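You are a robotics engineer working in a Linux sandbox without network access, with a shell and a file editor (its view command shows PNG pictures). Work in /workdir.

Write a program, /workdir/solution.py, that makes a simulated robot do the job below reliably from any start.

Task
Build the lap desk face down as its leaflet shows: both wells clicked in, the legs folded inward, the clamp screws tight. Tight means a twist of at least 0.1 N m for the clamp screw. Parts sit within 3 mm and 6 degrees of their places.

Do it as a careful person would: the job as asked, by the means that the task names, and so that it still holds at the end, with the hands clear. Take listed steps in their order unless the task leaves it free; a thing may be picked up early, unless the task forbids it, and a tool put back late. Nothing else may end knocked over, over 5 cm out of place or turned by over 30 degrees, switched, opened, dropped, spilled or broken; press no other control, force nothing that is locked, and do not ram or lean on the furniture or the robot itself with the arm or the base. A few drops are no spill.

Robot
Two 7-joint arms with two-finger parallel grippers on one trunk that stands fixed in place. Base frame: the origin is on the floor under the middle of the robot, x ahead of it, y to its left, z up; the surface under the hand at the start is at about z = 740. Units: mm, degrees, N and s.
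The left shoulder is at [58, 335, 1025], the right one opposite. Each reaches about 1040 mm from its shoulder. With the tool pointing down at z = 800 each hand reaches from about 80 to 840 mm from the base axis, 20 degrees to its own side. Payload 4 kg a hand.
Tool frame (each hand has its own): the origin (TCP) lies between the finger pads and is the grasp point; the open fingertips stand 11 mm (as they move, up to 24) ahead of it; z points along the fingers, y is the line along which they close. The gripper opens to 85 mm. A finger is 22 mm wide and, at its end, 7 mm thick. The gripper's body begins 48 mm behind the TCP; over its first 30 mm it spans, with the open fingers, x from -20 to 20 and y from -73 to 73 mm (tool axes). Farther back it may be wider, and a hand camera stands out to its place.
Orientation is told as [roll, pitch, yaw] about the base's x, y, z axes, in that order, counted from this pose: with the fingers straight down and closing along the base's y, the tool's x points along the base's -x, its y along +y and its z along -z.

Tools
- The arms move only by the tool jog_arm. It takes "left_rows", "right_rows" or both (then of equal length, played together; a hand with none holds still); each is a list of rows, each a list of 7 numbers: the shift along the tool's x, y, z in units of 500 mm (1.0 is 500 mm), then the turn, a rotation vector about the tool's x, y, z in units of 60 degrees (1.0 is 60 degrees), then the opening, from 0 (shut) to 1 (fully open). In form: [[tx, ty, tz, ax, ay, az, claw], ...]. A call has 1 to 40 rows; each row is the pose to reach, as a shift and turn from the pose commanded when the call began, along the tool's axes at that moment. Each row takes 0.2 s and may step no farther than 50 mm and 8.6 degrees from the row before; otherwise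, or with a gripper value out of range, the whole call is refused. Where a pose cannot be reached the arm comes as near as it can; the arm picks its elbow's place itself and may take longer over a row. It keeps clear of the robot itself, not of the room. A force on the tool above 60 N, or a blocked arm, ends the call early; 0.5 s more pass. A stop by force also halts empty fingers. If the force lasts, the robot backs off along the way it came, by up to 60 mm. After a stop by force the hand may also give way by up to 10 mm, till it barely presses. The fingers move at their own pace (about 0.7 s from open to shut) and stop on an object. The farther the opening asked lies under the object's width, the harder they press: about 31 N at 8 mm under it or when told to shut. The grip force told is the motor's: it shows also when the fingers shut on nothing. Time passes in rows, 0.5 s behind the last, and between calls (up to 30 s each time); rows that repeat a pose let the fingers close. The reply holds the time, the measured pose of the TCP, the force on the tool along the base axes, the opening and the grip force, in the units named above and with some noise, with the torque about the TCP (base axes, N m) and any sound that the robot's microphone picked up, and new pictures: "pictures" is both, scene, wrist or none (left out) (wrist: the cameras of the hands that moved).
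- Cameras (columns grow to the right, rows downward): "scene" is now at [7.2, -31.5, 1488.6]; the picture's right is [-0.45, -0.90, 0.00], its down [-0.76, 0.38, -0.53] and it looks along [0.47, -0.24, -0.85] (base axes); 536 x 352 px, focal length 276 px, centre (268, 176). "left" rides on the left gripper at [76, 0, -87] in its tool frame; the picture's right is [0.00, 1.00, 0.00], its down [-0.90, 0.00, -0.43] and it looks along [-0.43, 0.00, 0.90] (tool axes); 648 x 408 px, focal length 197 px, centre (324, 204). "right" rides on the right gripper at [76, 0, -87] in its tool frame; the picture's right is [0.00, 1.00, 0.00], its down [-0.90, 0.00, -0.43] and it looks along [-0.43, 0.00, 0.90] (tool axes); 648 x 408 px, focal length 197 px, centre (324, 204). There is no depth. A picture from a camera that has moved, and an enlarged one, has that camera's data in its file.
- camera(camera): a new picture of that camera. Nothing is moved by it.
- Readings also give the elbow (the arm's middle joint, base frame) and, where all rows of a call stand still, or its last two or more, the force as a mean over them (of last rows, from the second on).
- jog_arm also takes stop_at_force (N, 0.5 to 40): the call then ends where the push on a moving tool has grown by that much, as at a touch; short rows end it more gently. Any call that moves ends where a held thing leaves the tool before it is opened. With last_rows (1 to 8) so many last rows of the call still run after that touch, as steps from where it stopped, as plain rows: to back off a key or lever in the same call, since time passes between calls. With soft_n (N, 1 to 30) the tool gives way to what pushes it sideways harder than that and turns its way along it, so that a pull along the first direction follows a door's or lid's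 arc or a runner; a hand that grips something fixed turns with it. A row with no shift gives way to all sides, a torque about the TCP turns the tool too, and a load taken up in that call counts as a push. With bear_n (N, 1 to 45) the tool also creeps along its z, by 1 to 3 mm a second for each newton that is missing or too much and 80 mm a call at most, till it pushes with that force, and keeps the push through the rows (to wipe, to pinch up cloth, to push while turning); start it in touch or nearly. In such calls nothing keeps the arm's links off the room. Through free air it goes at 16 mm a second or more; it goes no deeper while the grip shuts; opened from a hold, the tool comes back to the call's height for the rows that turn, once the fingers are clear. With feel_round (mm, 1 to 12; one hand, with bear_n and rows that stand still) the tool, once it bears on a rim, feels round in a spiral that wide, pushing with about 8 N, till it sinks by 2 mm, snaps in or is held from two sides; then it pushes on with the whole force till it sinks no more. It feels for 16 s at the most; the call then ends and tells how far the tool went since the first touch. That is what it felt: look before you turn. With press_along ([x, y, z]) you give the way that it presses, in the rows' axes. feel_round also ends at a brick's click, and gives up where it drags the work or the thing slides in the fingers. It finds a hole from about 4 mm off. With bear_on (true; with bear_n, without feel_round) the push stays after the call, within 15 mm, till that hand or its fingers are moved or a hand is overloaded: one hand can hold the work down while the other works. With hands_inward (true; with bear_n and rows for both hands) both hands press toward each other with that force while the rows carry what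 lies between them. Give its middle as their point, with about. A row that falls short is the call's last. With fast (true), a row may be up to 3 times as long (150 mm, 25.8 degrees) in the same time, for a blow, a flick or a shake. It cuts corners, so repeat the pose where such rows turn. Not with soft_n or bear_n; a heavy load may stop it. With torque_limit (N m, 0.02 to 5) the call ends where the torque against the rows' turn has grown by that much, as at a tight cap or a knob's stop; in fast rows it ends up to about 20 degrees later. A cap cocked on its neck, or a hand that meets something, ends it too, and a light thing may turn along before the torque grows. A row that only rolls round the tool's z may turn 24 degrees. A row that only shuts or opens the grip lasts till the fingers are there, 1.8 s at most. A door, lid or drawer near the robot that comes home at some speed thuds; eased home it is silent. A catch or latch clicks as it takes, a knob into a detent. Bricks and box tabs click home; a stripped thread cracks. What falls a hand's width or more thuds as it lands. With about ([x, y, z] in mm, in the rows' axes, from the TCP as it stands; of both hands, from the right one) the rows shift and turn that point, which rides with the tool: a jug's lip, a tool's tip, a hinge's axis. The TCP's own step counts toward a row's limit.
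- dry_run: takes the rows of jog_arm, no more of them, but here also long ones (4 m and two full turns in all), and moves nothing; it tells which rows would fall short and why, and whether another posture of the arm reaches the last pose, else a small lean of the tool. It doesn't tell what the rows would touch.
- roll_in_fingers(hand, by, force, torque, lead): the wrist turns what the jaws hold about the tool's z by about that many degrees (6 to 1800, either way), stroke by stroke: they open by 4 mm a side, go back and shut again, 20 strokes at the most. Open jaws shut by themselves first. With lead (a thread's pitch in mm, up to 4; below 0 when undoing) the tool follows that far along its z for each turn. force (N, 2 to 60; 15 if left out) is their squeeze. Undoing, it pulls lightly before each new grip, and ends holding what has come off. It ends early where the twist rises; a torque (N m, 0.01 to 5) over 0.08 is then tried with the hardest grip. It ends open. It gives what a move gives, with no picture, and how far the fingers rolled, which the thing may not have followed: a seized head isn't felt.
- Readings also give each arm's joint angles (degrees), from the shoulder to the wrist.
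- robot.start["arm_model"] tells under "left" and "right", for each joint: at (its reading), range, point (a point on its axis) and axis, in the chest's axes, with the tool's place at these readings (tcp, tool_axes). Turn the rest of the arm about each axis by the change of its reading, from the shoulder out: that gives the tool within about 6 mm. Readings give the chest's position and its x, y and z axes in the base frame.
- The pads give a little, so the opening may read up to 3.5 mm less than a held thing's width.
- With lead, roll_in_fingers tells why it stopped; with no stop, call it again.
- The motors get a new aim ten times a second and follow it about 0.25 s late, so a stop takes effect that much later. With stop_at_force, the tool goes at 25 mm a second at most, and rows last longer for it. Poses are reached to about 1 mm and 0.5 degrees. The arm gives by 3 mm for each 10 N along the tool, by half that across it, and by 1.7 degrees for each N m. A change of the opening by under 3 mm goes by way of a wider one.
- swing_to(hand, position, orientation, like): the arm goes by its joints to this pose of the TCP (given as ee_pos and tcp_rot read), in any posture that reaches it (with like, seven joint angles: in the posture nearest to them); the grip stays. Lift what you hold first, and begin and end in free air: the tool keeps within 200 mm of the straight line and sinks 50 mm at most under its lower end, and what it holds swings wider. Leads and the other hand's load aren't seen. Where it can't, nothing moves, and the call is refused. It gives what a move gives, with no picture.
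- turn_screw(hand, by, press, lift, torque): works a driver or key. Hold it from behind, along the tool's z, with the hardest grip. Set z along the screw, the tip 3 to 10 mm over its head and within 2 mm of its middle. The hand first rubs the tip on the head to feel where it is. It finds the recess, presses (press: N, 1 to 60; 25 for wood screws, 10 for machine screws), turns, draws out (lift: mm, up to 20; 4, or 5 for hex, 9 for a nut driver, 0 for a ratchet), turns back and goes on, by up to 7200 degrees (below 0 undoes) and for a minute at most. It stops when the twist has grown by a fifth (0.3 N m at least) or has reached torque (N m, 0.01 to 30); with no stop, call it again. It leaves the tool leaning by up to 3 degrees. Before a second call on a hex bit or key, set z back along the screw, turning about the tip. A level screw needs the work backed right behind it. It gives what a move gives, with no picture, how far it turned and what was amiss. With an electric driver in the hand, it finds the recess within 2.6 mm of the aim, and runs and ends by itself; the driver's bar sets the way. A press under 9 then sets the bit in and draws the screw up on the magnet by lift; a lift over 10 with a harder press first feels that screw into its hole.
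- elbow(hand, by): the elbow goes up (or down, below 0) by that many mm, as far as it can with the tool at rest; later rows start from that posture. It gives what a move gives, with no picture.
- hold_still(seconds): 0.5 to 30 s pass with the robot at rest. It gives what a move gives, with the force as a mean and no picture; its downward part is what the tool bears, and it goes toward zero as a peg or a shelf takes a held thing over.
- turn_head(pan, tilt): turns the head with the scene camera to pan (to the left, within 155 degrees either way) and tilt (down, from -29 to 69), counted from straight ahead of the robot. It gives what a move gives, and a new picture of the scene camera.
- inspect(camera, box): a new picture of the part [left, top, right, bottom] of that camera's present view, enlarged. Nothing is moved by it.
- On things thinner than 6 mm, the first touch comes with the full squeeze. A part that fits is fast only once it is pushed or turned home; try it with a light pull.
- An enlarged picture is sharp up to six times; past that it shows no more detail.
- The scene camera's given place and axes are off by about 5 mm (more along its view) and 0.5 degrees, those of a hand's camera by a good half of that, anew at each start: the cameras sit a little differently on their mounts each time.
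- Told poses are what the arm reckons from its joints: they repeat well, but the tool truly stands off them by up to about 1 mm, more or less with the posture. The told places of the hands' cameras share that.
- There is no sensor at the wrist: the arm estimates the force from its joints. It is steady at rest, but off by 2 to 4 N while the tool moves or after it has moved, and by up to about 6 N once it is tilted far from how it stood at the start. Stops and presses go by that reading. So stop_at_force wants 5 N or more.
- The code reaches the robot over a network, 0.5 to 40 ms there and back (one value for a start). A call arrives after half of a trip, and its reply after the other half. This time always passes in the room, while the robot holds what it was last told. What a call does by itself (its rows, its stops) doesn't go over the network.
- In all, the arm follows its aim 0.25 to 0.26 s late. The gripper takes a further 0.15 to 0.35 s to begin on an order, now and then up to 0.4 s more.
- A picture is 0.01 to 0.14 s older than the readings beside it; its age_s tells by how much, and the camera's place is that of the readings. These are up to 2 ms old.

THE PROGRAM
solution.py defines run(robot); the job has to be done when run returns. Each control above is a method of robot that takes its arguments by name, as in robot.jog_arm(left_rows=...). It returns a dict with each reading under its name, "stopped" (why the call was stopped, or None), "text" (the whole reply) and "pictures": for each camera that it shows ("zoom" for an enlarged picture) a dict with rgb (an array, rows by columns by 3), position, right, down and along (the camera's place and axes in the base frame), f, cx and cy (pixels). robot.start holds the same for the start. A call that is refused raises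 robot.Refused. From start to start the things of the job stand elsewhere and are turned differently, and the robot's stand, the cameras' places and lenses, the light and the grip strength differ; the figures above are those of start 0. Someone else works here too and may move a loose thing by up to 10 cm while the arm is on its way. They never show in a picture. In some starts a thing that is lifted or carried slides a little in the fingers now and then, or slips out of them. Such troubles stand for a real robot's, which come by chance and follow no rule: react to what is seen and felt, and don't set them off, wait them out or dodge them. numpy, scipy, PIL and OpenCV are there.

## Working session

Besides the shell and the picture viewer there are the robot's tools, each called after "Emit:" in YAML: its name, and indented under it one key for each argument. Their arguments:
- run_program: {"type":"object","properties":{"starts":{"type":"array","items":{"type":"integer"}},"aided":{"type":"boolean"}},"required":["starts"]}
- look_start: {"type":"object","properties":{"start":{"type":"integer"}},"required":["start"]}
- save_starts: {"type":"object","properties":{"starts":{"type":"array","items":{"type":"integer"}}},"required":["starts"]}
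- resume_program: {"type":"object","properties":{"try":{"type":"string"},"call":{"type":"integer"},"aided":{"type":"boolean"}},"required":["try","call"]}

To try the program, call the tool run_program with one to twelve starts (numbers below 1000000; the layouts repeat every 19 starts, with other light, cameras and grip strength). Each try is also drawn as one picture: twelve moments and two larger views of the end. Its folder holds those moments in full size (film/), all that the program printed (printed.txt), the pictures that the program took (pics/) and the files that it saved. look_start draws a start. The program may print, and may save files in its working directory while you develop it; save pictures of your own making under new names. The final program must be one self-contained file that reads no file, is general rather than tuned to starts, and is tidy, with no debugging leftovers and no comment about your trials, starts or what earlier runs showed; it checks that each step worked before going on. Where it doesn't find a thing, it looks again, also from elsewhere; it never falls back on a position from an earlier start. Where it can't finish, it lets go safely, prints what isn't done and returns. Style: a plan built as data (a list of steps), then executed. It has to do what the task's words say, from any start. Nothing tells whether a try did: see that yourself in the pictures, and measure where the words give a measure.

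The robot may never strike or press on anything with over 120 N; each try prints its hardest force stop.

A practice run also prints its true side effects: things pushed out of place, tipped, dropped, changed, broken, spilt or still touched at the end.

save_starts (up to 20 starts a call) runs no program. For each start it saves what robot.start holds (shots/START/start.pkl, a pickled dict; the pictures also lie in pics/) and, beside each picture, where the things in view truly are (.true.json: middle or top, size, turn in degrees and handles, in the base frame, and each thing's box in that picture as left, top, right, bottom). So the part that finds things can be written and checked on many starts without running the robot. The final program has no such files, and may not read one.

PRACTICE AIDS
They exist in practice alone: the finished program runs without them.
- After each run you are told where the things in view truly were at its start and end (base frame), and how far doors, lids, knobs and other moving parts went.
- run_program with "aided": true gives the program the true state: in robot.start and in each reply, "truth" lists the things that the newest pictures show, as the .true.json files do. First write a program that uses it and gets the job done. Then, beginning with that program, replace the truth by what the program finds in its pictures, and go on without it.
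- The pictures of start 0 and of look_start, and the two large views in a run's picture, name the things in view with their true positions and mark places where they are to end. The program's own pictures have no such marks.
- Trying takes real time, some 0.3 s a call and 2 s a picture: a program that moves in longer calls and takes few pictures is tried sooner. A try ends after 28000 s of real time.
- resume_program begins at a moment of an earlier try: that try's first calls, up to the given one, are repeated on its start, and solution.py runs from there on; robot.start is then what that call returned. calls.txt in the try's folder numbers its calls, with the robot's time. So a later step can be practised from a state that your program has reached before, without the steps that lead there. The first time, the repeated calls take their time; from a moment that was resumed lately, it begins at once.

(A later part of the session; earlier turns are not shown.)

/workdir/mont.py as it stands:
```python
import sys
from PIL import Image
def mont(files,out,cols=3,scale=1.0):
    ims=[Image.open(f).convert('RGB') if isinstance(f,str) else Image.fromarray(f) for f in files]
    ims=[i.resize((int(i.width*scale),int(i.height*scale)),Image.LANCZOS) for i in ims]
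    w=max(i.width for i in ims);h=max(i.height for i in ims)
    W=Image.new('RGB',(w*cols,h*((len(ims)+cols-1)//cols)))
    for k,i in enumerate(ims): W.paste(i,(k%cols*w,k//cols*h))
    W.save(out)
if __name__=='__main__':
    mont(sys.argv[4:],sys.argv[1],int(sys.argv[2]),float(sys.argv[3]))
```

```bash
cd /workdir && ./mk.sh && cat mk.sh lg.sh ed.py lib.py && ls runs | tail -5; nproc
```

```text
1278 solution.py
#!/bin/sh
# ./mk.sh -> with debug; ./mk.sh final -> without
cd /workdir; cat src/[a-y]_*.py > solution.py
[ "$1" = final ] || cat src/z_debug.py $1 >> solution.py
python3 -m py_compile solution.py && wc -l solution.py
#!/bin/sh
# compact view of a log range
sed -n "$2p" runs/$1/log.txt | sed -E "s/ jog_a//; s/-?0\.0, /0 /g; s/, / /g; s/\{'stop_at_force': /{s/; s/ +/ /g; s/\[ /[/g; s/\.0\]/]/g" | cut -c1-${3:-170}
class F:
    def __init__(s,n): import glob; s.f=glob.glob(f'/workdir/src/{n}_*.py')[0]; s.s=open(s.f).read()
    def __enter__(s): return s
    def __exit__(s,e,*a):
        if not e: open(s.f,'w').write(s.s)
    def r(s,a,b):
        assert s.s.count(a)==1,(s.s.count(a),a); s.s=s.s.replace(a,b)
    def cut(s,a,b,new):
        assert s.s.count(a)==1,(s.s.count(a),a); i=s.s.index(a);j=s.s.index(b,i) if b else len(s.s); s.s=s.s[:i]+new+s.s[j:]
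import glob,pickle,time,sys,os
for f in sorted(glob.glob('src/[a-y]_*.py')): exec(compile(open(f).read(),f,'exec'))
from mont import mont
np.set_printoptions(precision=2,suppress=True,linewidth=200)
NAMES={'desk board':BOARD,'pen well':PEN_WELL,'crayon well':CRAYON_WELL,'folding leg':LEG,'leg clamp':CLAMP,'clamp screw':SCREW}
def six(T): 
    e=Rotation.from_matrix(T[:3,:3]).as_euler('xyz',degrees=True);return np.r_[T[:3,3],e[::-1]]
def tool(p):
    T=pose(*p['tcp']);T[:3,:3]=p['R'];return T
def hview(p,centre,r,scale=None,fix=np.eye(4)):
    cam=camera_pose(p)@fix;c=np.array(centre,float)
    v=View([p],cam,c[:2]-r,c[:2]+r,c[2],scale or p['f']/norm(c-cam[:3,3]))
    v.seen[v.cover(fingers(p['gap']),tool(p),.4 if scale is None else 8)]=0
    return v
def draw(v,items,size=None):
    im=np.uint8((v.rgb/255)**.7*255);im[v.seen==0]=im[v.seen==0]*.6+np.array([0,0,90])
    k=size/max(im.shape) if size else 1
    im=cv2.resize(im,None,fx=k,fy=k,interpolation=cv2.INTER_CUBIC if k>1 else cv2.INTER_AREA)
    for kind,T in items:
        for s in kind.outlines:
            for u in (v.px(apply(T,silhouette(v,s,T)[0]))+.5)*k-.5:
                u=np.round(u).astype(int)
                if 0<=u[0]<im.shape[1] and 0<=u[1]<im.shape[0]: im[u[1],u[0]]=(0,255,255) if kind is CRAYON_WELL else (255,0,0)
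    return im
KINDS={k.name:k for k in (BOARD,SCREW_HEAD)+PARTS}
def load(f):
    d=pickle.load(open(f,'rb'));vs=[]
    for q in d['views']:
        v=View.__new__(View);v.__dict__.update(q);v.rgb=np.float32(cv2.imdecode(q['rgb'],1));v.seen=cv2.imdecode(q['seen'],0);vs.append(v)
    d['views']=vs;d['kind']=k=KINDS[d['kind']];d['hidden']=[Thing(KINDS[n],T) for n,T in d['hidden']]
    c=[t for t in d['truth'] if NAMES.get(t['name']) is (SCREW if k is SCREW_HEAD else k)]
    d['true']=min(c,key=lambda t:norm(t['centre']-k.middle(d['T']))) if c else None
    return d
024_start33
024_start35
024_start36
025_start1
025_start4
2
```

Emit:
run_program:
  starts: [0,1,2,3,5,6,7,8,9,15]
  aided: true

```text
start 0: the program ran to its end; ended at 1078 s after 683 calls; force stops 0; side effects: none; picture: runs/026_start0/film.png
truly, at the start (base frame, mm): desk board middle [336.0, -109.0, 755.0], turned -94.0 degrees; folding leg middle [335.0, -434.0, 745.0], turned -115.0 degrees; folding leg middle [612.0, -414.0, 745.0], turned -103.0 degrees; leg clamp middle [389.0, 153.0, 744.0], turned 158.0 degrees; leg clamp middle [522.0, -94.0, 744.0], turned -7.0 degrees; leg clamp middle [507.0, 103.0, 744.0], turned 104.0 degrees; leg clamp middle [611.0, 143.0, 744.0], turned -54.0 degrees; clamp screw middle [465.0, 117.0, 751.0], turned 125.0 degrees; clamp screw middle [663.0, -279.0, 751.0], turned -66.0 degrees; clamp screw middle [503.0, 0.0, 751.0], turned 69.0 degrees; clamp screw middle [627.0, -212.0, 751.0], turned 61.0 degrees; pen well middle [535.0, -247.0, 753.0], turned 98.0 degrees; crayon well middle [536.0, -169.0, 752.0], turned -85.0 degrees; bangle middle [525.0, 250.0, 747.0], turned 130.0 degrees; bangle middle [520.0, 345.0, 747.0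], turned -150.0 degrees; bangle middle [620.0, 250.0, 747.0], turned -173.0 degrees
truly, at the end (base frame, mm): desk board middle [317.0, -98.0, 755.0], turned -94.0 degrees; folding leg middle [323.0, -18.0, 757.0], turned -94.0 degrees; folding leg middle [312.0, -178.0, 757.0], turned 86.0 degrees; leg clamp middle [274.0, 46.0, 767.0], turned -94.0 degrees; leg clamp middle [360.0, -241.0, 767.0], turned 88.0 degrees; leg clamp middle [378.0, 39.0, 767.0], turned -94.0 degrees; leg clamp middle [257.0, -234.0, 767.0], turned 85.0 degrees; clamp screw middle [359.0, -254.0, 765.0], turned -171.0 degrees; clamp screw middle [255.0, -247.0, 765.0], turned 0.0 degrees; pen well middle [312.0, -176.0, 757.0], turned 5.0 degrees; crayon well middle [322.0, -20.0, 756.0], turned 86.0 degrees; bangle middle [520.0, 345.0, 747.0], turned -150.0 degrees; bangle middle [525.0, 250.0, 747.0], turned 130.0 degrees
sim 1078 real 1241 cpu 24

start 1: the program ran to its end; ended at 1097 s after 680 calls; force stops 0; side effects: none; picture: runs/026_start1/film.png
truly, at the start (base frame, mm): desk board middle [332.0, -60.0, 755.0], turned -92.0 degrees; folding leg middle [312.0, -347.0, 745.0], turned -81.0 degrees; folding leg middle [568.0, -359.0, 745.0], turned -79.0 degrees; leg clamp middle [477.0, 76.0, 744.0], turned -98.0 degrees; leg clamp middle [366.0, 140.0, 744.0], turned 1.0 degrees; leg clamp middle [498.0, -9.0, 744.0], turned 27.0 degrees; leg clamp middle [521.0, -77.0, 744.0], turned -170.0 degrees; clamp screw middle [569.0, 197.0, 751.0], turned 87.0 degrees; clamp screw middle [612.0, -99.0, 751.0], turned -65.0 degrees; clamp screw middle [503.0, 204.0, 751.0], turned 24.0 degrees; clamp screw middle [638.0, -248.0, 751.0],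 turned -19.0 degrees; pen well middle [527.0, -168.0, 753.0], turned -102.0 degrees; crayon well middle [621.0, -178.0, 752.0], turned -4.0 degrees; bangle middle [525.0, 300.0, 747.0], turned 130.0 degrees; screw holder middle [570.0, 50.0, 746.0], turned -90.0 degrees; assembly screwdriver middle [647.0, 50.0, 755.0], turned -92.0 degrees
truly, at the end (base frame, mm): desk board middle [327.0, -72.0, 755.0], turned -94.0 degrees; folding leg middle [332.0, 9.0, 757.0], turned -94.0 degrees; folding leg middle [321.0, -152.0, 757.0], turned 86.0 degrees; leg clamp middle [389.0, 64.0, 767.0], turned 87.0 degrees; leg clamp middle [284.0, 71.0, 767.0], turned -94.0 degrees; leg clamp middle [266.0, -207.0, 767.0], turned 86.0 degrees; leg clamp middle [369.0, -214.0, 767.0], turned 86.0 degrees; clamp screw middle [265.0, -220.0, 765.0], turned -48.0 degrees; clamp screw middle [369.0, -227.0, 765.0], turned -123.0 degrees; pen well middle [322.0, -149.0, 757.0], turned 164.0 degrees; crayon well middle [332.0, 6.0, 756.0], turned 86.0 degrees; bangle middle [520.0, 395.0, 747.0], turned -150.0 degrees; bangle middle [525.0, 300.0, 747.0], turned 130.0 degrees
sim 1097 real 1310 cpu 24

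start 2: the program ran to its end; ended at 1057 s after 644 calls; force stops 0; side effects: none; picture: runs/026_start2/film.png
truly, at the start (base frame, mm): desk board middle [395.0, -67.0, 755.0], turned -86.0 degrees; folding leg middle [371.0, -367.0, 745.0], turned -17.0 degrees; folding leg middle [646.0, -328.0, 745.0], turned -102.0 degrees; leg clamp middle [509.0, 207.0, 744.0], turned 163.0 degrees; leg clamp middle [556.0, -63.0, 744.0], turned -3.0 degrees; leg clamp middle [452.0, 193.0, 744.0], turned -83.0 degrees; leg clamp middle [633.0, -148.0, 744.0], turned -98.0 degrees; clamp screw middle [487.0, 139.0, 751.0], turned -144.0 degrees; clamp screw middle [586.0, -134.0, 751.0], turned -74.0 degrees; clamp screw middle [540.0, -133.0, 751.0], turned 105.0 degrees; clamp screw middle [574.0, 155.0, 751.0], turned -174.0 degrees; pen well middle [571.0, -200.0, 753.0], turned -89.0 degrees; crayon well middle [712.0, -138.0, 752.0], turned 79.0 degrees; bangle middle [575.0, 300.0, 747.0], turned 130.0 degrees; screw holder middle [620.0, 50.0, 746.0], turned -90.0 degrees; bangle middle [670.0, 300.0, 747.0], turned -173.0 degrees
truly, at the end (base frame, mm): desk board middle [389.0, -64.0, 755.0], turned -88.0 degrees; folding leg middle [386.0, 17.0, 757.0], turned -88.0 degrees; folding leg middle [392.0, -144.0, 757.0], turned 93.0 degrees; leg clamp middle [331.0, 74.0, 767.0], turned -88.0 degrees; leg clamp middle [446.0, -201.0, 767.0], turned -86.0 degrees; leg clamp middle [435.0, 78.0, 767.0], turned 92.0 degrees; leg clamp middle [342.0, -205.0, 767.0], turned -90.0 degrees; clamp screw middle [435.0, 91.0, 765.0], turned 116.0 degrees; clamp screw middle [343.0, -218.0, 765.0], turned -173.0 degrees; clamp screw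 middle [447.0, -214.0, 765.0], turned 7.0 degrees; pen well middle [392.0, -142.0, 757.0], turned -176.0 degrees; crayon well middle [386.0, 14.0, 756.0], turned -88.0 degrees; bangle middle [570.0, 395.0, 747.0], turned -150.0 degrees; bangle middle [575.0, 300.0, 747.0], turned 130.0 degrees
sim 1057 real 1253 cpu 23

start 3: the program ran to its end; ended at 1095 s after 441 calls; force stops 0; side effects: none; picture: runs/026_start3/film.png
truly, at the start (base frame, mm): desk board middle [388.0, -45.0, 755.0], turned -95.0 degrees; folding leg middle [378.0, -321.0, 745.0], turned -88.0 degrees; folding leg middle [600.0, -388.0, 745.0], turned -136.0 degrees; leg clamp middle [552.0, 67.0, 744.0], turned -37.0 degrees; leg clamp middle [704.0, -116.0, 744.0], turned -155.0 degrees; leg clamp middle [691.0, -240.0, 744.0], turned 106.0 degrees; leg clamp middle [479.0, 226.0, 744.0], turned 164.0 degrees; clamp screw middle [659.0, -59.0, 751.0], turned -45.0 degrees; clamp screw middle [535.0, 128.0, 751.0], turned 50.0 degrees; clamp screw middle [617.0, -161.0, 751.0], turned -71.0 degrees; clamp screw middle [553.0, 202.0, 751.0], turned 69.0 degrees; pen well middle [564.0, -205.0, 753.0], turned 84.0 degrees; crayon well middle [603.0, -111.0, 752.0], turned -101.0 degrees; bangle middle [575.0, 300.0, 747.0], turned 130.0 degrees; bangle middle [570.0, 395.0, 747.0], turned -150.0 degrees; bangle middle [670.0, 300.0, 747.0], turned -173.0 degrees
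truly, at the end (base frame, mm): desk board middle [388.0, -44.0, 755.0], turned -95.0 degrees; folding leg middle [378.0, -321.0, 745.0], turned -88.0 degrees; folding leg middle [600.0, -388.0, 745.0], turned -136.0 degrees; leg clamp middle [552.0, 67.0, 744.0], turned -37.0 degrees; leg clamp middle [704.0, -116.0, 744.0], turned -155.0 degrees; leg clamp middle [691.0, -240.0, 744.0], turned 106.0 degrees; leg clamp middle [479.0, 226.0, 744.0], turned 164.0 degrees; clamp screw middle [659.0, -59.0, 751.0], turned -45.0 degrees; clamp screw middle [535.0, 128.0, 751.0], turned 50.0 degrees; clamp screw middle [617.0, -161.0, 751.0], turned -71.0 degrees; clamp screw middle [553.0, 202.0, 751.0], turned 69.0 degrees; pen well middle [381.0, -122.0, 757.0], turned -9.0 degrees; crayon well middle [356.0, 225.0, 752.0], turned 180.0 degrees; bangle middle [570.0, 395.0, 747.0], turned -150.0 degrees; bangle middle [575.0, 300.0, 747.0], turned 130.0 degrees
fit crayon well: the crayon well is not where it was
fit crayon well: crayon well does not go in
fit crayon well: crayon well does not go in
fit crayon well: crayon well does not go in
Not done: fit crayon well, fit leg 1, fit leg 2, fit clamp 1, fit clamp 2, fit clamp 3, fit clamp 4, put in screw 1, tighten screw 1, put in screw 2, tighten screw 2, put in screw 3, tighten screw 3, put in screw 4, tighten screw 4
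sim 1095 real 983 cpu 32

start 5: the program ran to its end; ended at 1053 s after 663 calls; force stops 0; side effects: none; picture: runs/026_start5/film.png
truly, at the start (base frame, mm): desk board middle [356.0, -44.0, 755.0], turned -90.0 degrees; folding leg middle [323.0, -337.0, 745.0], turned -105.0 degrees; folding leg middle [605.0, -357.0, 745.0], turned -80.0 degrees; leg clamp middle [410.0, 186.0, 744.0], turned -119.0 degrees; leg clamp middle [517.0, -13.0, 744.0], turned -178.0 degrees; leg clamp middle [679.0, 167.0, 744.0], turned 172.0 degrees; leg clamp middle [498.0, 52.0, 744.0], turned -106.0 degrees; clamp screw middle [614.0, -143.0, 751.0], turned -45.0 degrees; clamp screw middle [494.0, -145.0, 751.0], turned -49.0 degrees; clamp screw middle [520.0, 143.0, 751.0], turned 162.0 degrees; clamp screw middle [593.0, -58.0, 751.0], turned -30.0 degrees; pen well middle [548.0, -192.0, 753.0], turned 96.0 degrees; crayon well middle [665.0, -196.0, 752.0], turned 12.0 degrees; bangle middle [525.0, 300.0, 747.0], turned 130.0 degrees; bangle middle [520.0, 395.0, 747.0], turned -150.0 degrees; bangle middle [620.0, 300.0, 747.0], turned -173.0 degrees
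truly, at the end (base frame, mm): desk board middle [351.0, -48.0, 755.0], turned -90.0 degrees; folding leg middle [350.0, 32.0, 757.0], turned -90.0 degrees; folding leg middle [352.0, -129.0, 757.0], turned 90.0 degrees; leg clamp middle [402.0, 92.0, 767.0], turned 90.0 degrees; leg clamp middle [404.0, -188.0, 767.0], turned 92.0 degrees; leg clamp middle [300.0, -188.0, 767.0], turned 89.0 degrees; leg clamp middle [298.0, 91.0, 767.0], turned 92.0 degrees; clamp screw middle [404.0, -201.0, 765.0], turned -141.0 degrees; clamp screw middle [300.0, -201.0, 765.0], turned -148.0 degrees; clamp screw middle [402.0, 105.0, 765.0], turned 63.0 degrees; clamp screw middle [298.0, 104.0, 765.0], turned -129.0 degrees; pen well middle [352.0, -126.0, 757.0], turned 7.0 degrees; crayon well middle [351.0, 30.0, 756.0], turned -89.0 degrees; bangle middle [520.0, 395.0, 747.0], turned -150.0 degrees; bangle middle [525.0, 300.0, 747.0], turned 130.0 degrees
sim 1053 real 1239 cpu 23

start 6: the program ran to its end; ended at 1104 s after 687 calls; force stops 0; side effects: none; picture: runs/026_start6/film.png
truly, at the start (base frame, mm): desk board middle [385.0, -98.0, 755.0], turned -94.0 degrees; folding leg middle [357.0, -420.0, 745.0], turned 2.0 degrees; folding leg middle [644.0, -388.0, 745.0], turned 100.0 degrees; leg clamp middle [759.0, 62.0, 744.0], turned -5.0 degrees; leg clamp middle [560.0, 40.0, 744.0], turned 29.0 degrees; leg clamp middle [638.0, 126.0, 744.0], turned -36.0 degrees; leg clamp middle [549.0, -115.0, 744.0], turned -109.0 degrees; clamp screw middle [463.0, 107.0, 751.0], turned 155.0 degrees; clamp screw middle [377.0, -296.0, 751.0], turned 0.0 degrees; clamp screw middle [644.0, -146.0, 751.0], turned -88.0 degrees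; clamp screw middle [636.0, -102.0, 751.0], turned -124.0 degrees; pen well middle [570.0, -207.0, 753.0], turned 100.0 degrees; crayon well middle [477.0, -447.0, 752.0], turned 165.0 degrees; bangle middle [575.0, 250.0, 747.0], turned 130.0 degrees; screw holder middle [620.0, 0.0, 746.0], turned -90.0 degrees; bangle middle [670.0, 250.0, 747.0], turned -173.0 degrees
truly, at the end (base frame, mm): desk board middle [370.0, -91.0, 755.0], turned -95.0 degrees; folding leg middle [378.0, -12.0, 757.0], turned -95.0 degrees; folding leg middle [363.0, -171.0, 757.0], turned 85.0 degrees; leg clamp middle [409.0, -235.0, 767.0], turned -94.0 degrees; leg clamp middle [332.0, 53.0, 767.0], turned -96.0 degrees; leg clamp middle [435.0, 43.0, 767.0], turned 86.0 degrees; leg clamp middle [306.0, -225.0, 767.0], turned 84.0 degrees; clamp screw middle [333.0, 66.0, 765.0], turned 47.0 degrees; clamp screw middle [408.0, -248.0, 765.0], turned -109.0 degrees; pen well middle [363.0, -169.0, 757.0], turned 4.0 degrees; crayon well middle [378.0, -13.0, 756.0], turned -95.0 degrees; bangle middle [570.0, 345.0, 747.0], turned -150.0 degrees
sim 1104 real 1228 cpu 24

start 7: the program ran to its end; ended at 1019 s after 622 calls; force stops 0; side effects: none; picture: runs/026_start7/film.png
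truly, at the start (base frame, mm): desk board middle [344.0, -26.0, 755.0], turned -91.0 degrees; folding leg middle [334.0, -359.0, 745.0], turned -162.0 degrees; folding leg middle [549.0, -385.0, 745.0], turned -45.0 degrees; leg clamp middle [517.0, 91.0, 744.0], turned 9.0 degrees; leg clamp middle [512.0, -13.0, 744.0], turned 132.0 degrees; leg clamp middle [644.0, 176.0, 744.0], turned 2.0 degrees; leg clamp middle [587.0, -211.0, 744.0], turned -19.0 degrees; clamp screw middle [467.0, 235.0, 751.0], turned -81.0 degrees; clamp screw middle [647.0, -136.0, 751.0], turned -36.0 degrees; clamp screw middle [530.0, 187.0, 751.0], turned -162.0 degrees; clamp screw middle [493.0, 32.0, 751.0], turned -52.0 degrees; pen well middle [510.0, -230.0, 753.0], turned -81.0 degrees; crayon well middle [541.0, -124.0, 752.0], turned -89.0 degrees; bangle middle [525.0, 300.0, 747.0], turned 130.0 degrees; lap desk leaflet middle [803.0, -183.0, 873.0], turned -83.0 degrees; bangle middle [620.0, 300.0, 747.0], turned -173.0 degrees
truly, at the end (base frame, mm): desk board middle [338.0, -35.0, 755.0], turned -91.0 degrees; folding leg middle [339.0, 45.0, 757.0], turned -91.0 degrees; folding leg middle [337.0, -115.0, 757.0], turned 89.0 degrees; leg clamp middle [289.0, 106.0, 767.0], turned 89.0 degrees; leg clamp middle [283.0, -174.0, 767.0], turned 91.0 degrees; leg clamp middle [392.0, 105.0, 767.0], turned -91.0 degrees; leg clamp middle [388.0, -176.0, 767.0], turned -91.0 degrees; clamp screw middle [432.0, 303.0, 744.0], turned -143.0 degrees; clamp screw middle [283.0, -186.0, 765.0], turned 79.0 degrees; clamp screw middle [289.0, 119.0, 765.0], turned 90.0 degrees; clamp screw middle [393.0, 117.0, 765.0], turned -161.0 degrees; pen well middle [337.0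, -113.0, 757.0], turned -172.0 degrees; crayon well middle [339.0, 43.0, 756.0], turned 89.0 degrees; bangle middle [520.0, 395.0, 747.0], turned -150.0 degrees; bangle middle [525.0, 300.0, 747.0], turned 130.0 degrees
put in screw 1: the screw is not where it was
put in screw 2: the screw is not where it was
put in screw 4: the screw is not where it was
put in screw 4: the screw is not where it was
put in screw 4: the screw is not where it was
put in screw 4: the screw is not where it was
Not done: put in screw 4, tighten screw 4
sim 1019 real 1123 cpu 36

start 8: the program ran to its end; ended at 1071 s after 654 calls; force stops 0; side effects: none; picture: runs/026_start8/film.png
truly, at the start (base frame, mm): desk board middle [350.0, -74.0, 755.0], turned -93.0 degrees; folding leg middle [335.0, -352.0, 745.0], turned -102.0 degrees; folding leg middle [547.0, -404.0, 745.0], turned -85.0 degrees; leg clamp middle [560.0, 167.0, 744.0], turned 56.0 degrees; leg clamp middle [648.0, -141.0, 744.0], turned -104.0 degrees; leg clamp middle [567.0, -48.0, 744.0], turned 28.0 degrees; leg clamp middle [507.0, 77.0, 744.0], turned 123.0 degrees; clamp screw middle [399.0, 226.0, 751.0], turned -33.0 degrees; clamp screw middle [644.0, 156.0, 751.0], turned -63.0 degrees; clamp screw middle [580.0, -184.0, 751.0], turned 111.0 degrees; clamp screw middle [464.0, 213.0, 751.0], turned -84.0 degrees; pen well middle [563.0, -250.0, 753.0], turned -39.0 degrees; crayon well middle [561.0, -120.0, 752.0], turned -79.0 degrees; bangle middle [525.0, 300.0, 747.0], turned 130.0 degrees; screw holder middle [570.0, 50.0, 746.0], turned -90.0 degrees; bangle middle [620.0, 300.0, 747.0], turned -173.0 degrees
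truly, at the end (base frame, mm): desk board middle [352.0, -75.0, 755.0], turned -96.0 degrees; folding leg middle [360.0, 4.0, 757.0], turned -96.0 degrees; folding leg middle [344.0, -155.0, 757.0], turned 84.0 degrees; leg clamp middle [419.0, 58.0, 767.0], turned -95.0 degrees; leg clamp middle [389.0, -220.0, 767.0], turned -94.0 degrees; leg clamp middle [285.0, -209.0, 767.0], turned -95.0 degrees; leg clamp middle [315.0, 69.0, 767.0], turned -97.0 degrees; clamp screw middle [284.0, -222.0, 765.0], turned -175.0 degrees; clamp screw middle [387.0, -233.0, 765.0], turned -2.0 degrees; pen well middle [344.0, -153.0, 757.0], turned -135.0 degrees; crayon well middle [360.0, 2.0, 756.0], turned 84.0 degrees; bangle middle [520.0, 395.0, 747.0], turned -150.0 degrees; bangle middle [525.0, 300.0, 747.0], turned 130.0 degrees
sim 1071 real 1319 cpu 24

start 9: the program ran to its end; ended at 1072 s after 664 calls; force stops 0; side effects: none; picture: runs/026_start9/film.png
truly, at the start (base frame, mm): desk board middle [387.0, -99.0, 755.0], turned -91.0 degrees; folding leg middle [360.0, -364.0, 745.0], turned -86.0 degrees; folding leg middle [567.0, -431.0, 745.0], turned -83.0 degrees; leg clamp middle [698.0, 134.0, 744.0], turned -161.0 degrees; leg clamp middle [632.0, -209.0, 744.0], turned 9.0 degrees; leg clamp middle [508.0, 134.0, 744.0], turned -56.0 degrees; leg clamp middle [770.0, -148.0, 744.0], turned 163.0 degrees; clamp screw middle [529.0, -75.0, 751.0], turned -89.0 degrees; clamp screw middle [574.0, 180.0, 751.0], turned 86.0 degrees; clamp screw middle [528.0, 33.0, 751.0], turned 25.0 degrees; clamp screw middle [572.0, -56.0, 751.0], turned 17.0 degrees; pen well middle [605.0, -287.0, 753.0], turned 127.0 degrees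; crayon well middle [588.0, -128.0, 752.0], turned 25.0 degrees; bangle middle [575.0, 250.0, 747.0], turned 130.0 degrees; bangle middle [570.0, 345.0, 747.0], turned -150.0 degrees; bangle middle [670.0, 250.0, 747.0], turned -173.0 degrees
truly, at the end (base frame, mm): desk board middle [402.0, -79.0, 755.0], turned -93.0 degrees; folding leg middle [405.0, 2.0, 757.0], turned -92.0 degrees; folding leg middle [399.0, -159.0, 757.0], turned 87.0 degrees; leg clamp middle [459.0, 59.0, 767.0], turned 87.0 degrees; leg clamp middle [344.0, -216.0, 767.0], turned -94.0 degrees; leg clamp middle [356.0, 64.0, 767.0], turned 88.0 degrees; leg clamp middle [447.0, -221.0, 767.0], turned 86.0 degrees; clamp screw middle [447.0, -233.0, 765.0], turned -132.0 degrees; clamp screw middle [343.0, -229.0, 765.0], turned -87.0 degrees; pen well middle [398.0, -157.0, 757.0], turned 34.0 degrees; crayon well middle [405.0, -1.0, 756.0], turned -93.0 degrees; bangle middle [570.0, 345.0, 747.0], turned -150.0 degrees
sim 1072 real 1309 cpu 24

start 15: the program ran to its end; ended at 1071 s after 677 calls; force stops 0; side effects: none; picture: runs/026_start15/film.png
truly, at the start (base frame, mm): desk board middle [452.0, -131.0, 755.0], turned -90.0 degrees; folding leg middle [476.0, -392.0, 745.0], turned -89.0 degrees; folding leg middle [702.0, -397.0, 745.0], turned -105.0 degrees; leg clamp middle [460.0, 106.0, 744.0], turned 100.0 degrees; leg clamp middle [662.0, 130.0, 744.0], turned -44.0 degrees; leg clamp middle [807.0, 66.0, 744.0], turned 95.0 degrees; leg clamp middle [664.0, -110.0, 744.0], turned -4.0 degrees; clamp screw middle [588.0, -105.0, 751.0], turned 91.0 degrees; clamp screw middle [506.0, 173.0, 751.0], turned 154.0 degrees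; pen well middle [640.0, -251.0, 753.0], turned -153.0 degrees; crayon well middle [663.0, -168.0, 752.0], turned -93.0 degrees; bangle middle [625.0, 250.0, 747.0], turned 130.0 degrees; screw holder middle [670.0, 0.0, 746.0], turned -90.0 degrees; assembly screwdriver middle [728.0, -26.0, 755.0], turned -89.0 degrees
truly, at the end (base frame, mm): desk board middle [461.0, -118.0, 755.0], turned -96.0 degrees; folding leg middle [454.0, -198.0, 757.0], turned 84.0 degrees; folding leg middle [470.0, -38.0, 757.0], turned -96.0 degrees; leg clamp middle [423.0, 27.0, 767.0], turned -96.0 degrees; leg clamp middle [527.0, 17.0, 767.0], turned 85.0 degrees; leg clamp middle [498.0, -262.0, 767.0], turned 84.0 degrees; leg clamp middle [395.0, -251.0, 767.0], turned -94.0 degrees; clamp screw middle [529.0, 29.0, 765.0], turned -22.0 degrees; clamp screw middle [497.0, -275.0, 765.0], turned 64.0 degrees; clamp screw middle [425.0, 39.0, 765.0], turned 37.0 degrees; pen well middle [453.0, -195.0, 757.0], turned 111.0 degrees; crayon well middle [469.0, -40.0, 755.0], turned 84.0 degrees
sim 1071 real 1317 cpu 24
```

```bash
cd /workdir; grep -n -E "== fit|!!|== set_down|inserted|chose" runs/026_start3/log.txt | cut -c1-170 | head -40
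```

```text
20:  42.8 #24 == fit pen well
22:  42.8 #24    chose right [ 563.7  -203.33  740.     -1.06    0.      0.  ] [ 563.7  -203.33  775.12 -166.06   -0.      0.  ] 60
41:  75.2 #38    inserted True
47:  78.3 #42 == fit crayon well
49:  78.3 #42    chose right [ 602.52 -109.61  740.     79.51    0.      0.  ] [ 602.52 -109.61  776.69  169.51   -0.      0.  ] 36
55:  85.8 #46 !! see_loose the crayon well is not where it was
56:  85.8 #46 !! pick the crayon well is not where it was
57:  85.8 #46 !! fit the crayon well is not where it was
62:  95.1 #55 == fit crayon well
64:  95.1 #55    chose right [584.16 -47.18 740.    88.72   0.     0.  ] [584.16 -47.18 776.69 178.72  -0.     0.  ] 36
84: 139.8 #70    inserted False
96: 163.5 #78    inserted False
97: 163.5 #78 == set_down
106: 178.7 #85    chose right [355.72 225.   740.    30.     0.     0.  ] [355.72 225.   776.69 -60.    -0.    -0.  ] 36
127: 225.7 #101    inserted False
139: 249.5 #109    inserted False
140: 249.5 #109 == set_down
149: 265.4 #116    chose right [355.72 225.   740.     0.     0.     0.  ] [355.72 225.   776.69 -90.    -0.     0.  ] 36
169: 303.9 #131    inserted False
181: 327.8 #139    inserted False
182: 327.8 #139 == set_down
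191: 343.4 #146    chose right [355.72 225.   740.     0.     0.     0.  ] [355.72 225.   776.69 -90.    -0.     0.  ] 36
211: 382.2 #161    inserted False
223: 406.1 #169    inserted False
224: 406.1 #169 == set_down
232: 422.3 #176 !! fit crayon well does not go in
238: 429.2 #186 == fit crayon well
240: 429.2 #186    chose right [ 353.54  226.33  740.   -179.77    0.      0.  ] [353.54 226.33 776.69 -89.77  -0.     0.  ] 36
261: 474.6 #202    inserted False
273: 498.6 #210    inserted False
274: 498.6 #210 == set_down
283: 513.3 #217    chose right [355.72 225.   740.    30.     0.     0.  ] [355.72 225.   776.69 -60.    -0.    -0.  ] 36
304: 560.0 #233    inserted False
316: 584.0 #241    inserted False
317: 584.0 #241 == set_down
326: 600.0 #248    chose right [355.72 225.   740.     0.     0.     0.  ] [355.72 225.   776.69 -90.    -0.     0.  ] 36
346: 638.4 #263    inserted False
358: 662.3 #271    inserted False
359: 662.3 #271 == set_down
368: 678.3 #278    chose right [355.72 225.   740.     0.     0.     0.  ] [355.72 225.   776.69 -90.    -0.     0.  ] 36
```

```bash
cd /workdir && grep -n -E "== fit|!!|== set_down|loose \[" runs/026_start7/log.txt | cut -c1-420 | head -40
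```

```text
18:  52.8 #23    loose [('leg', 334, -356, 740, -162, 0, 0), ('leg', 554, -389, 740, -45, 0, 0), ('crayon well', 541, -124, 740, 91, 0, 0), ('pen well', 511, -230, 740, 0, 0, 0), ('clamp', 516, 91, 740, 9, 0, 0), ('clamp', 588, -211, 740, 161, 0, 0), ('clamp', 512, -13, 740, 132, 0, 0), ('clamp', 643, 177, 740, 2, 0, 0), ('screw', 647, -135, 740, 0, 0, 0), ('screw', 492, 32, 740, 0, 0, 0), ('screw', 529, 187, 740, 0,
19:  52.8 #23 == fit pen well
46:  89.3 #41 == fit crayon well
73: 121.0 #59 == fit leg 1
101: 156.1 #78 == fit leg 2
129: 189.2 #97 == fit clamp 1
156: 221.4 #115 == fit clamp 2
197: 274.4 #145 == fit clamp 3
224: 302.6 #163 == fit clamp 4
254: 338.0 #184 == fit screw 1
262: 345.4 #188 !! see_loose the screw is not where it was
263: 345.4 #188 !! pick the screw is not where it was
264: 345.4 #188 !! fit the screw is not where it was
269: 353.9 #198    loose [('screw', 492, 32, 740, 0, 0, 0), ('screw', 648, -136, 740, 0, 0, 0), ('screw', 529, 187, 740, 0, 0, 0), ('screw', 427, 292, 740, 0, 0, 0)] -494.16713413303864 686.1903849129186
270: 353.9 #198 == fit screw 1
408: 547.9 #318 == fit screw 2
419: 561.3 #325 !! see_loose the screw is not where it was
420: 561.3 #325 !! pick the screw is not where it was
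421: 561.3 #325 !! fit the screw is not where it was
425: 568.2 #334    loose [('screw', 648, -136, 740, 0, 0, 0), ('screw', 492, 32, 740, 0, 0, 0), ('screw', 692, 315, 740, 0, 0, 0)] -494.16713413303864 686.1903849129186
426: 568.2 #334 == fit screw 2
565: 746.2 #454 == fit screw 3
700: 935.3 #572 == fit screw 4
711: 948.9 #579 !! see_loose the screw is not where it was
712: 948.9 #579 !! pick the screw is not where it was
713: 948.9 #579 !! fit the screw is not where it was
718: 956.3 #589    loose [('screw', 418, 301, 740, 0, 0, 0)] -494.16713413303864 686.1903849129186
719: 956.3 #589 == fit screw 4
726: 964.5 #592 !! see_loose the screw is not where it was
727: 964.5 #592 !! pick the screw is not where it was
728: 964.5 #592 !! fit the screw is not where it was
732: 971.5 #601    loose [('screw', 582, 298, 740, 0, 0, 0)] -494.16713413303864 687.0293717115436
733: 971.5 #601 == fit screw 4
741: 984.4 #605 !! see_loose the screw is not where it was
742: 984.4 #605 !! pick the screw is not where it was
743: 984.4 #605 !! fit the screw is not where it was
748: 995.7 #615    loose [('screw', 627, -84, 740, 0, 0, 0)] -494.16713413303864 686.1903849129186
749: 995.7 #615 == fit screw 4
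757:1008.6 #619 !! see_loose the screw is not where it was
758:1008.6 #619 !! pick the screw is not where it was
```

```bash
cd /workdir && ./lg.sh 026_start3 '64,97' 200
```

```text
 95.1 #55 chose right [584.16 -47.18 740. 88.72 0. 0. ] [584.16 -47.18 776.69 178.72 -0. 0. ] 36
 95.1 #55 == pick right 
 106.8 #56 r swing p[584.2 -47.5 822.7] r[-0.2 0 178.7] F[0.3 -0.5 -0.3] T-0.05 g36.9/0.1 q3,7=0.6,-28.9 ey-180
 107.9 #57 r 3x[0 0 0 0 0 0 36] p[584.2 -47.5 822.9] r[-0.2 0 178.8] F[0.7 -0.3 -0.6] T0.01 g36.9/0.0 q3,7=0.6,-28.9 ey-180
 107.9 #58 SEE 011 see_loose crayon well s0.99 mid[583.49 -47.95 751.94] ypr[88.77 0. 0. ] d[-0.67 -0.76 0.09] TRUE [584 -49 752] y-91 t0
 108.7 #59 r 1x[-0.6 0.8 9.9 0 0 -0.1 36] p[583.6 -48.1 813.2] r[-0.2 0 178.8] F[0.6 -1.4 0] T0.08 g36.9/0.1 q3,7=0.6,-28.8 ey-179
 111.2 #60 r 10x[0 0 36.0 0 0 0 36] {s7} p[583.7 -48.2 776.5] r[-0.2 0 178.8] F[0.6 -1.0 1.5] T0.07 g36.9/0.0 q3,7=0.6,-28.7 ey-173
 112.6 #61 r 2x[0 0 0 0 0 0 0] p[583.8 -48.1 776.6] r[-0.2 0 178.8] F[0.4 -0.9 0.9] T0.03 g22.0/22.7 q3,7=0.6,-28.7 ey-173
 114.1 #62 r 5x[0 0 -46.0 0 0 0 0] p[583.4 -48.0 823.2] r[-0.2 0 178.7] F[1.2 -1.3 -0.2] T-0.13 g22.0/22.9 q3,7=0.6,-28.8 ey-181
 114.1 #62 == insert crayon well 
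 116.8 #63 r swing p[381.1 -122.3 825.5] r[0 -0.2 175.4] F[-0.5 -0.7 1.2] T-0.03 g22.0/22.8 q3,7=1.1,-36.1 ey-222
 118.0 #64 r 3x[0 0 0 0.2 0 0 0] p[381.3 -122.2 825.2] r[0 -0.2 175.4] F[0.4 -0.9 0.7] T-0.01 g22.0/23.1 q3,7=1.1,-36.1 ey-222
 118.0 #65 SEE 012 see_load crayon well s0.96 mid[381. -121.79 800.79] ypr[85.59 0.21 0.56] d[0.1 0.34 0.25] TRUE [382 -122 801] y-95 t0
 118.0 #65 SEE 013 see_load crayon well s0.95 mid[381.09 -121.8 800.99] ypr[85.6 0.32 0.35] d[0.18 0.33 0.45] TRUE [382 -122 801] y-95 t0
 118.0 #65 load [-0.32 -0.35 36.26 89.81 0.21 -0.36]
 118.0 #66 SEE 014 see_board board s0.91 mid[386.67 -43.98 745.97] ypr[85.27 0. 0.02] d[-0.56 0.17 -0.03] TRUE [388 -45 755] y-95 t0
 119.7 #67 r 5x[-0.8 0.3 33.3 0 0.3 0.2 0] p[381.2 -121.8 804.8] r[-0.1 0.5 175.3] F[-3.5 -6.3 29.3] T0.08 g22.0/23.0 q3,7=1.4,-36.6 ey-212
 121.0 #68 r 20x[-1.1 0.5 29.8 0.1 -0.2 0.2 0] {s7} p[381.1 -121.5 804.9] r[-0.1 0.6 175.4] F[0.5 -1.7 4.1] T0.14 g22.0/23.1 q3,7=1.5,-36.6 ey-212 stopped in row 4 (right hand): the force on the tool 
 123.1 #69 r 8x[0 0 0 0 0 0 0] {'bear_n': 25} p[381.5 -121.4 804.7] r[-0.4 0.5 174.9] F[-2.7 -2.9 23.9] T0.28 g22.0/22.7 q3,7=1.3,-36.6 ey-213
 139.8 #70 r 8x[0 0 0 0 0 0 0] {'feel_round': 2 'bear_n': 25} p[380 -120.6 804.8] r[-0.3 0.6 173.8] F[1.6 -3.7 6.6] T0.1 g22.0/22.6 q3,7=2.0,-37.6 ey-210 the right tool went since the first touch: [-1
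 139.8 #70 inserted False
 139.8 #70 == insert crayon well 
 140.7 #71 r 2x[0.2 -0.1 -16.7 0 0 0 0] p[379.2 -119.7 817.9] r[-0.2 0.2 175] F[-0.1 -0.5 0.1] T0.01 g22.0/22.4 q3,7=1.5,-36.7 ey-217
 141.8 #72 r 3x[1.3 2.4 -7.1 0 0.1 -0.1 0] p[380.5 -122.3 825.9] r[-0.2 0.2 175.1] F[0.8 -1.3 -0.5] T-0.08 g22.0/22.8 q3,7=1.5,-36.3 ey-222
 141.8 #73 SEE 015 see_load crayon well s0.83 mid[379.77 -121.58 802.09] ypr[85.24 -0.06 1.26] d[-0.62 0.23 0.6 ] TRUE [381 -122 803] y-95 t0
 141.8 #73 SEE 016 see_load crayon well s0.93 mid[380.07 -121.77 803.1 ] ypr[85.35 0.15 0.67] d[-0.31 0.04 1.61] TRUE [381 -122 803] y-95 t0
 141.8 #73 load [-1.18 -0.54 35.66 89.86 0.14 -1.46]
 141.8 #74 SEE 017 see_board board s0.92 mid[386.54 -44.12 745.88] ypr[85.32 -0. 0.01] d[-0.12 -0.14 -0.12] TRUE [388 -45 755] y-95 t0
 143.6 #75 r 5x[-0.1 0.4 33.7 -0.1 1.1 -0.1 0] p[380.1 -122.6 804.6] r[-0.3 1.3 175.1] F[-4.9 -4.6 31.5] T-0.04 g22.0/22.9 q3,7=2.0,-37.0 ey-211
 144.7 #76 r 21x[-0.4 0 30.2 -0.2 0.1 -0.1 0] {s7} p[380.9 -122.4 804.8] r[-0.2 1.2 175.2] F[-1.6 -0.7 1.6] T-0.08 g22.0/22.2 q3,7=2.0,-36.9 ey-211 stopped in row 3 (right hand): the force on the tool
 146.8 #77 r 8x[0 0 0 0 0 0 0] {'bear_n': 25} p[381.5 -122.0 804.7] r[-0.4 1.3 175.2] F[-5.2 -2.4 26.3] T-0.04 g22.0/23.1 q3,7=1.9,-36.8 ey-211
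 163.5 #78 r 8x[0 0 0 0 0 0 0] {'feel_round': 2 'bear_n': 25} p[381.6 -122.6 805] r[-0.4 1.7 174.8] F[2.4 -0.8 7.7] T-0.1 g22.0/22.6 q3,7=2.6,-37.0 ey-210 the right tool went since the first touch: [0
 163.5 #78 inserted False
 163.5 #78 == set_down
```

```bash
cd /workdir && ./lg.sh 026_start7 '254,270' 200; ./lg.sh 026_start7 '156,197' 150
```

```text
 338.0 #184 == fit screw 1
 338.0 #184 == choose screw 1
 338.0 #184 chose right [465.45 234.55 740. -0.08 0. 0. ] [465.45 234.55 778.68 -120.08 -0. 0. ] 24.6
 338.0 #184 == pick right 
 342.7 #185 r swing p[455.1 220.9 823.8] r[-0.1 -0.2 -120.2] F[0.6 -0.3 -1.5] T0.01 g47.6/0.1 q3,7=-0.8,5.3 ey-29
 343.8 #186 r 3x[17.1 1.6 0 0 0 0 48] p[465.6 234.5 824.7] r[-0.1 -0.2 -120.2] F[0.4 -1.8 -0.1] T0.12 g48.1/0.0 q3,7=-0.7,5.4 ey-20
 345.4 #187 r 2x[0 0 0 0 0 0 24.6] p[465.6 234.4 824.6] r[-0.1 -0.2 -120.2] F[-1.1 -1.9 0.2] T0.0 g24.7/0.1 q3,7=-0.7,5.4 ey-20
 345.4 #188 SEE 055 see_loose screw s0.00 mid[456.63 240.04 750.33] ypr[-0.08 0. 0. ] d[-8.82 5.49 0. ] TRUE [493 32 751] y-52 t0
 345.4 #188 !! see_loose the screw is not where it was
 345.4 #188 !! pick the screw is not where it was
 345.4 #188 !! fit the screw is not where it was
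 345.4 #188 == look_over_table
 346.6 #189 r 3x[-17.1 -1.6 0 0 0 0 24.6] p[455.1 220.1 824] r[-0.1 -0.2 -120.3] F[1.9 0.2 -0.5] T0.02 g24.7/0.0 q3,7=-0.9,5.3 ey-30
 351.8 #190 r swing p[479.9 -365.7 1180.2] r[0.2 0.1 -90.2] F[-0.2 1.5 -0.5] T0.04 g24.7/0.0 q3,7=-0.2,94.9 ey-346
 352.9 #191 r 3x[0 0 0 0 0 0 24.6] p[480.1 -365.5 1180] r[0.2 0 -90.1] F[1.1 2.1 -0.3] T0.0 g24.7/0.0 q3,7=-0.3,94.8 ey-346
 353.9 #198 loose [('screw' 492 32 740 0 0 0) ('screw' 648 -136 740 0 0 0) ('screw' 529 187 740 0 0 0) ('screw' 427 292 740 0 0 0)] -494.16713413303864 686.1903849129186
 353.9 #198 == fit screw 1
 221.4 #115 == fit clamp 2
 221.4 #115 == choose clamp 2
 221.4 #115 chose left [643.46 177.04 740. 2.11 0. 0. ] [643.46 177.04 766. 92.11 -0. 0. ] 54
 221.4 #115 == pick left 
 225.9 #116 r swing p[480.1 -364.7 1180.7] r[0 0.2 -90.1] F[0.5 -0.9 -0.9] T0.01 g28.3/0.0 q3,7=0.8,95.2 ey-344
 227.0 #117 r 3x[0 0 0 0 0 0 28] p[479.9 -364.9 1180] r[0 0.2 -90] F[0 -0.1 -1] T0.06 g28.3/0.2 q3,7=0.7,95.2 ey-344
 227.0 #117 == calibrate_hand left
 230.2 #118 l swing p[343.8 -26.3 880] r[0 0.1 -121.8] F[0.7 -1.0 0.2] T0.03 g85.3/0.0 q3,7=0.3,-109.5 ey167
 231.3 #119 l 3x[0 0 0 0 0 0 85] p[344.1 -26.0 879.9] r[-0.1 0.1 -121.7] F[0.2 -0.8 0.5] T0.05 g85.3/0.1 q3,7=0.3,-109.4 ey167
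 237.6 #121 l swing p[343.5 -25.9 880.2] r[-0.2 0 128.6] F[-0.3 -0.3 0.9] T-0.06 g85.3/0.0 q3,7=-0.9,-0.7 ey169
 238.8 #122 l 3x[0 0 0 0 0 0 85] p[343.5 -25.9 880.2] r[-0.2 0 128.1] F[-0.3 0.2 1] T-0.08 g85.3/0.0 q3,7=-1.1,-0.3 ey170
 245.0 #124 l swing p[343.5 -26.0 880] r[-0.1 0 18.3] F[-0.1 -0.5 0.9] T0.02 g85.3/0.0 q3,7=-0.7,110.0 ey170
 246.2 #125 l 3x[0 0 0 0 0 0 85] p[343.7 -25.9 880.3] r[-0.1 0 18.4] F[0.4 -1.1 1] T0.03 g85.3/0.1 q3,7=-0.7,110.0 ey170
 246.2 #126 SEE 034 calibrate_hand board s0.98 mid[345.06 -26.92 742.84] ypr[-91.39 -0. 0.22] d[1.07 -0.91 1.45] TRUE [344 -26 755] y-91 t0
 246.2 #126 SEE 035 calibrate_hand board s0.98 mid[341.67 -28.82 742.83] ypr[-91.37 -0.12 -0.03] d[-2.31 -2.81 1.44] TRUE [344 -26 755] y-91 t0
 246.2 #126 SEE 036 calibrate_hand board s0.97 mid[341.17 -25.33 743.01] ypr[-91.4 0.1 -0.16] d[-2.82 0.68 1.63] TRUE [344 -26 755] y-91 t0
 246.2 #126 cal [-1.62 1.71 -2.35 -0.04 -0.11 -0.11] [342.76 -26.81 739.91 -91.4 0.01 0.03]
 249.8 #127 l swing p[582.6 177.3 811.7] r[0.2 0.2 91.9] F[0.3 -2.0 1] T0.01 g85.3/0.0 q3,7=-1.1,71.5 ey255
 251.3 #128 l 5x[2.3 -61.4 0 0 0 0 85] p[643.3 177.2 811.5] r[0.2 0.1 91.8] F[0.2 0 0.4] T0.02 g85.3/0.1 q3,7=-1.2,73.1 ey255
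 252.6 #129 l 2x[0 0 0 0 0 0 54] p[643.3 177.2 811.6] r[0.1 0.1 92.3] F[0.2 -0.5 0.4] T0.02 g54.3/0.1 q3,7=-1.1,72.7 ey255
 252.6 #130 SEE 037 see_loose clamp s0.73 mid[643.42 174.88 743.79] ypr[1.68 0. 0. ] d[-0.05 -2.15 -0.51] TRUE [644 176 744] y2 t0
 253.8 #131 l 2x[2.2 0.1 10.5 0 0 0.4 54] p[643.4 174.7 801.7] r[0.2 0.1 91.8] F[-0.4 -0.5 3] T0.14 g54.3/0.0 q3,7=-1.2,72.9 ey253
 256.3 #132 l 10x[0 0 36.0 0 0 0 54] {s7} p[643.1 174.9 765.6] r[0.2 0.1 91.8] F[0.7 -0.8 1.3] T0.02 g54.3/0.1 q3,7=-1.4,72.7 ey251
 257.8 #133 l 2x[0 0 0 0 0 0 0] p[643.0 174.9 765.8] r[0.2 0.1 91.8] F[0.3 -1.1 1.5] T0.01 g40.0/39.2 q3,7=-1.4,72.7 ey251
 259.4 #134 l 5x[0 0 -46.0 0 0 0 0] p[643.5 175.2 811.8] r[0.2 0.1 91.8] F[-0.4 0.1 -1.3] T-0.11 g40.0/39.7 q3,7=-1.7,72.6 ey256
 259.4 #134 == insert clamp 2 
 260.9 #135 l 5x[-1.8 61.4 0 0 0 0 0] p[582.4 174.9 811.6] r[0.2 0.1 91.8] F[-0.3 -1.8 -0.6] T-0.11 g40.0/39.9 q3,7=-2.3,70.5 ey257
 265.5 #136 l swing p[398.0 111.9 833.9] r[-0.2 -0.2 -1.1] F[1.4 -0.7 0.4] T-0.11 g40.0/40.1 q3,7=-2.4,146.6 ey228
 266.6 #137 l 3x[0 0 0 -0.2 0.1 0 0] p[398.1 111.9 833.7] r[0.3 0.3 -1.1] F[1.0 0 0.2] T-0.05 g40.0/39.8 q3,7=-2.3,146.4 ey226
 266.6 #138 SEE 038 see_load clamp s0.80 mid[399.6 109.69 810.86] ypr[-91.26 0.09 -0.87] d[1.61 -2.34 -0.83] TRUE [400 112 813] y-91 t0
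 266.6 #138 SEE 039 see_load clamp s0.85 mid[400.05 109.82 810.18] ypr[-91.47 -0.19 0.58] d[2.06 -2.22 -1.52] TRUE [400 112 813] y-91 t0
 266.6 #138 load [-1.62 -2.31 27.12 90.16 -0.21 0.57]
 266.6 #139 SEE 040 see_board board s1.00 mid[342.1 -27.05 745.96] ypr[-91.38 -0.01 0. ] d[-0.66 -0.24 -0.04] TRUE [344 -26 755] y-91 t0
 268.5 #140 l 5x[2.6 2.0 33.2 0 -0.6 -0.1 0] p[394.8 114.0 801.3] r[0.4 -0.7 -1] F[1.0 -0.8 1.2] T0.08 g40.0/40.1 q3,7=-1.9,144.9 ey213
 271.3 #141 l 11x[0.2 -0.1 16.0 0 0 0 0] {s7} p[395.9 113.9 788.8] r[0.3 -0.7 -1] F[0 -2.1 2.2] T0.1 g40.0/39.4 q3,7=-1.1,145.6 ey206 stopped in row 1
 271.3 #141 inserted True
 272.7 #142 l 2x[0 0 0 0 0 0 48] p[395.9 113.9 788.8] r[0.4 -0.7 -1] F[0 -1.7 1.5] T0.13 g48.1/0.1 q3,7=-1.1,145.6 ey206
 274.4 #143 l 6x[-0.4 0.2 -35.0 -0.1 0 0 48] p[395.7 114.0 824.2] r[0.3 -0.7 -1] F[0.3 -0.4 0.1] T0.05 g48.1/0.1 q3,7=-1.9,145.4 ey223
 274.4 #143 == check_seat clamp 2
 274.4 #144 SEE 041 see_board board s1.00 mid[341.94 -26.93 745.91] ypr[-91.36 -0. -0.01] d[-0.15 0.12 -0.09] TRUE [344 -26 755] y-91 t0
 274.4 #145 SEE 042 check_seat clamp s0.85 mid[396.93 112.38 766.19] ypr[-91.25 0.57 0.01] d[-0.34 0.58 -0. ] TRUE [398 114 767] y-91 t0
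 274.4 #145 == fit clamp 3
```

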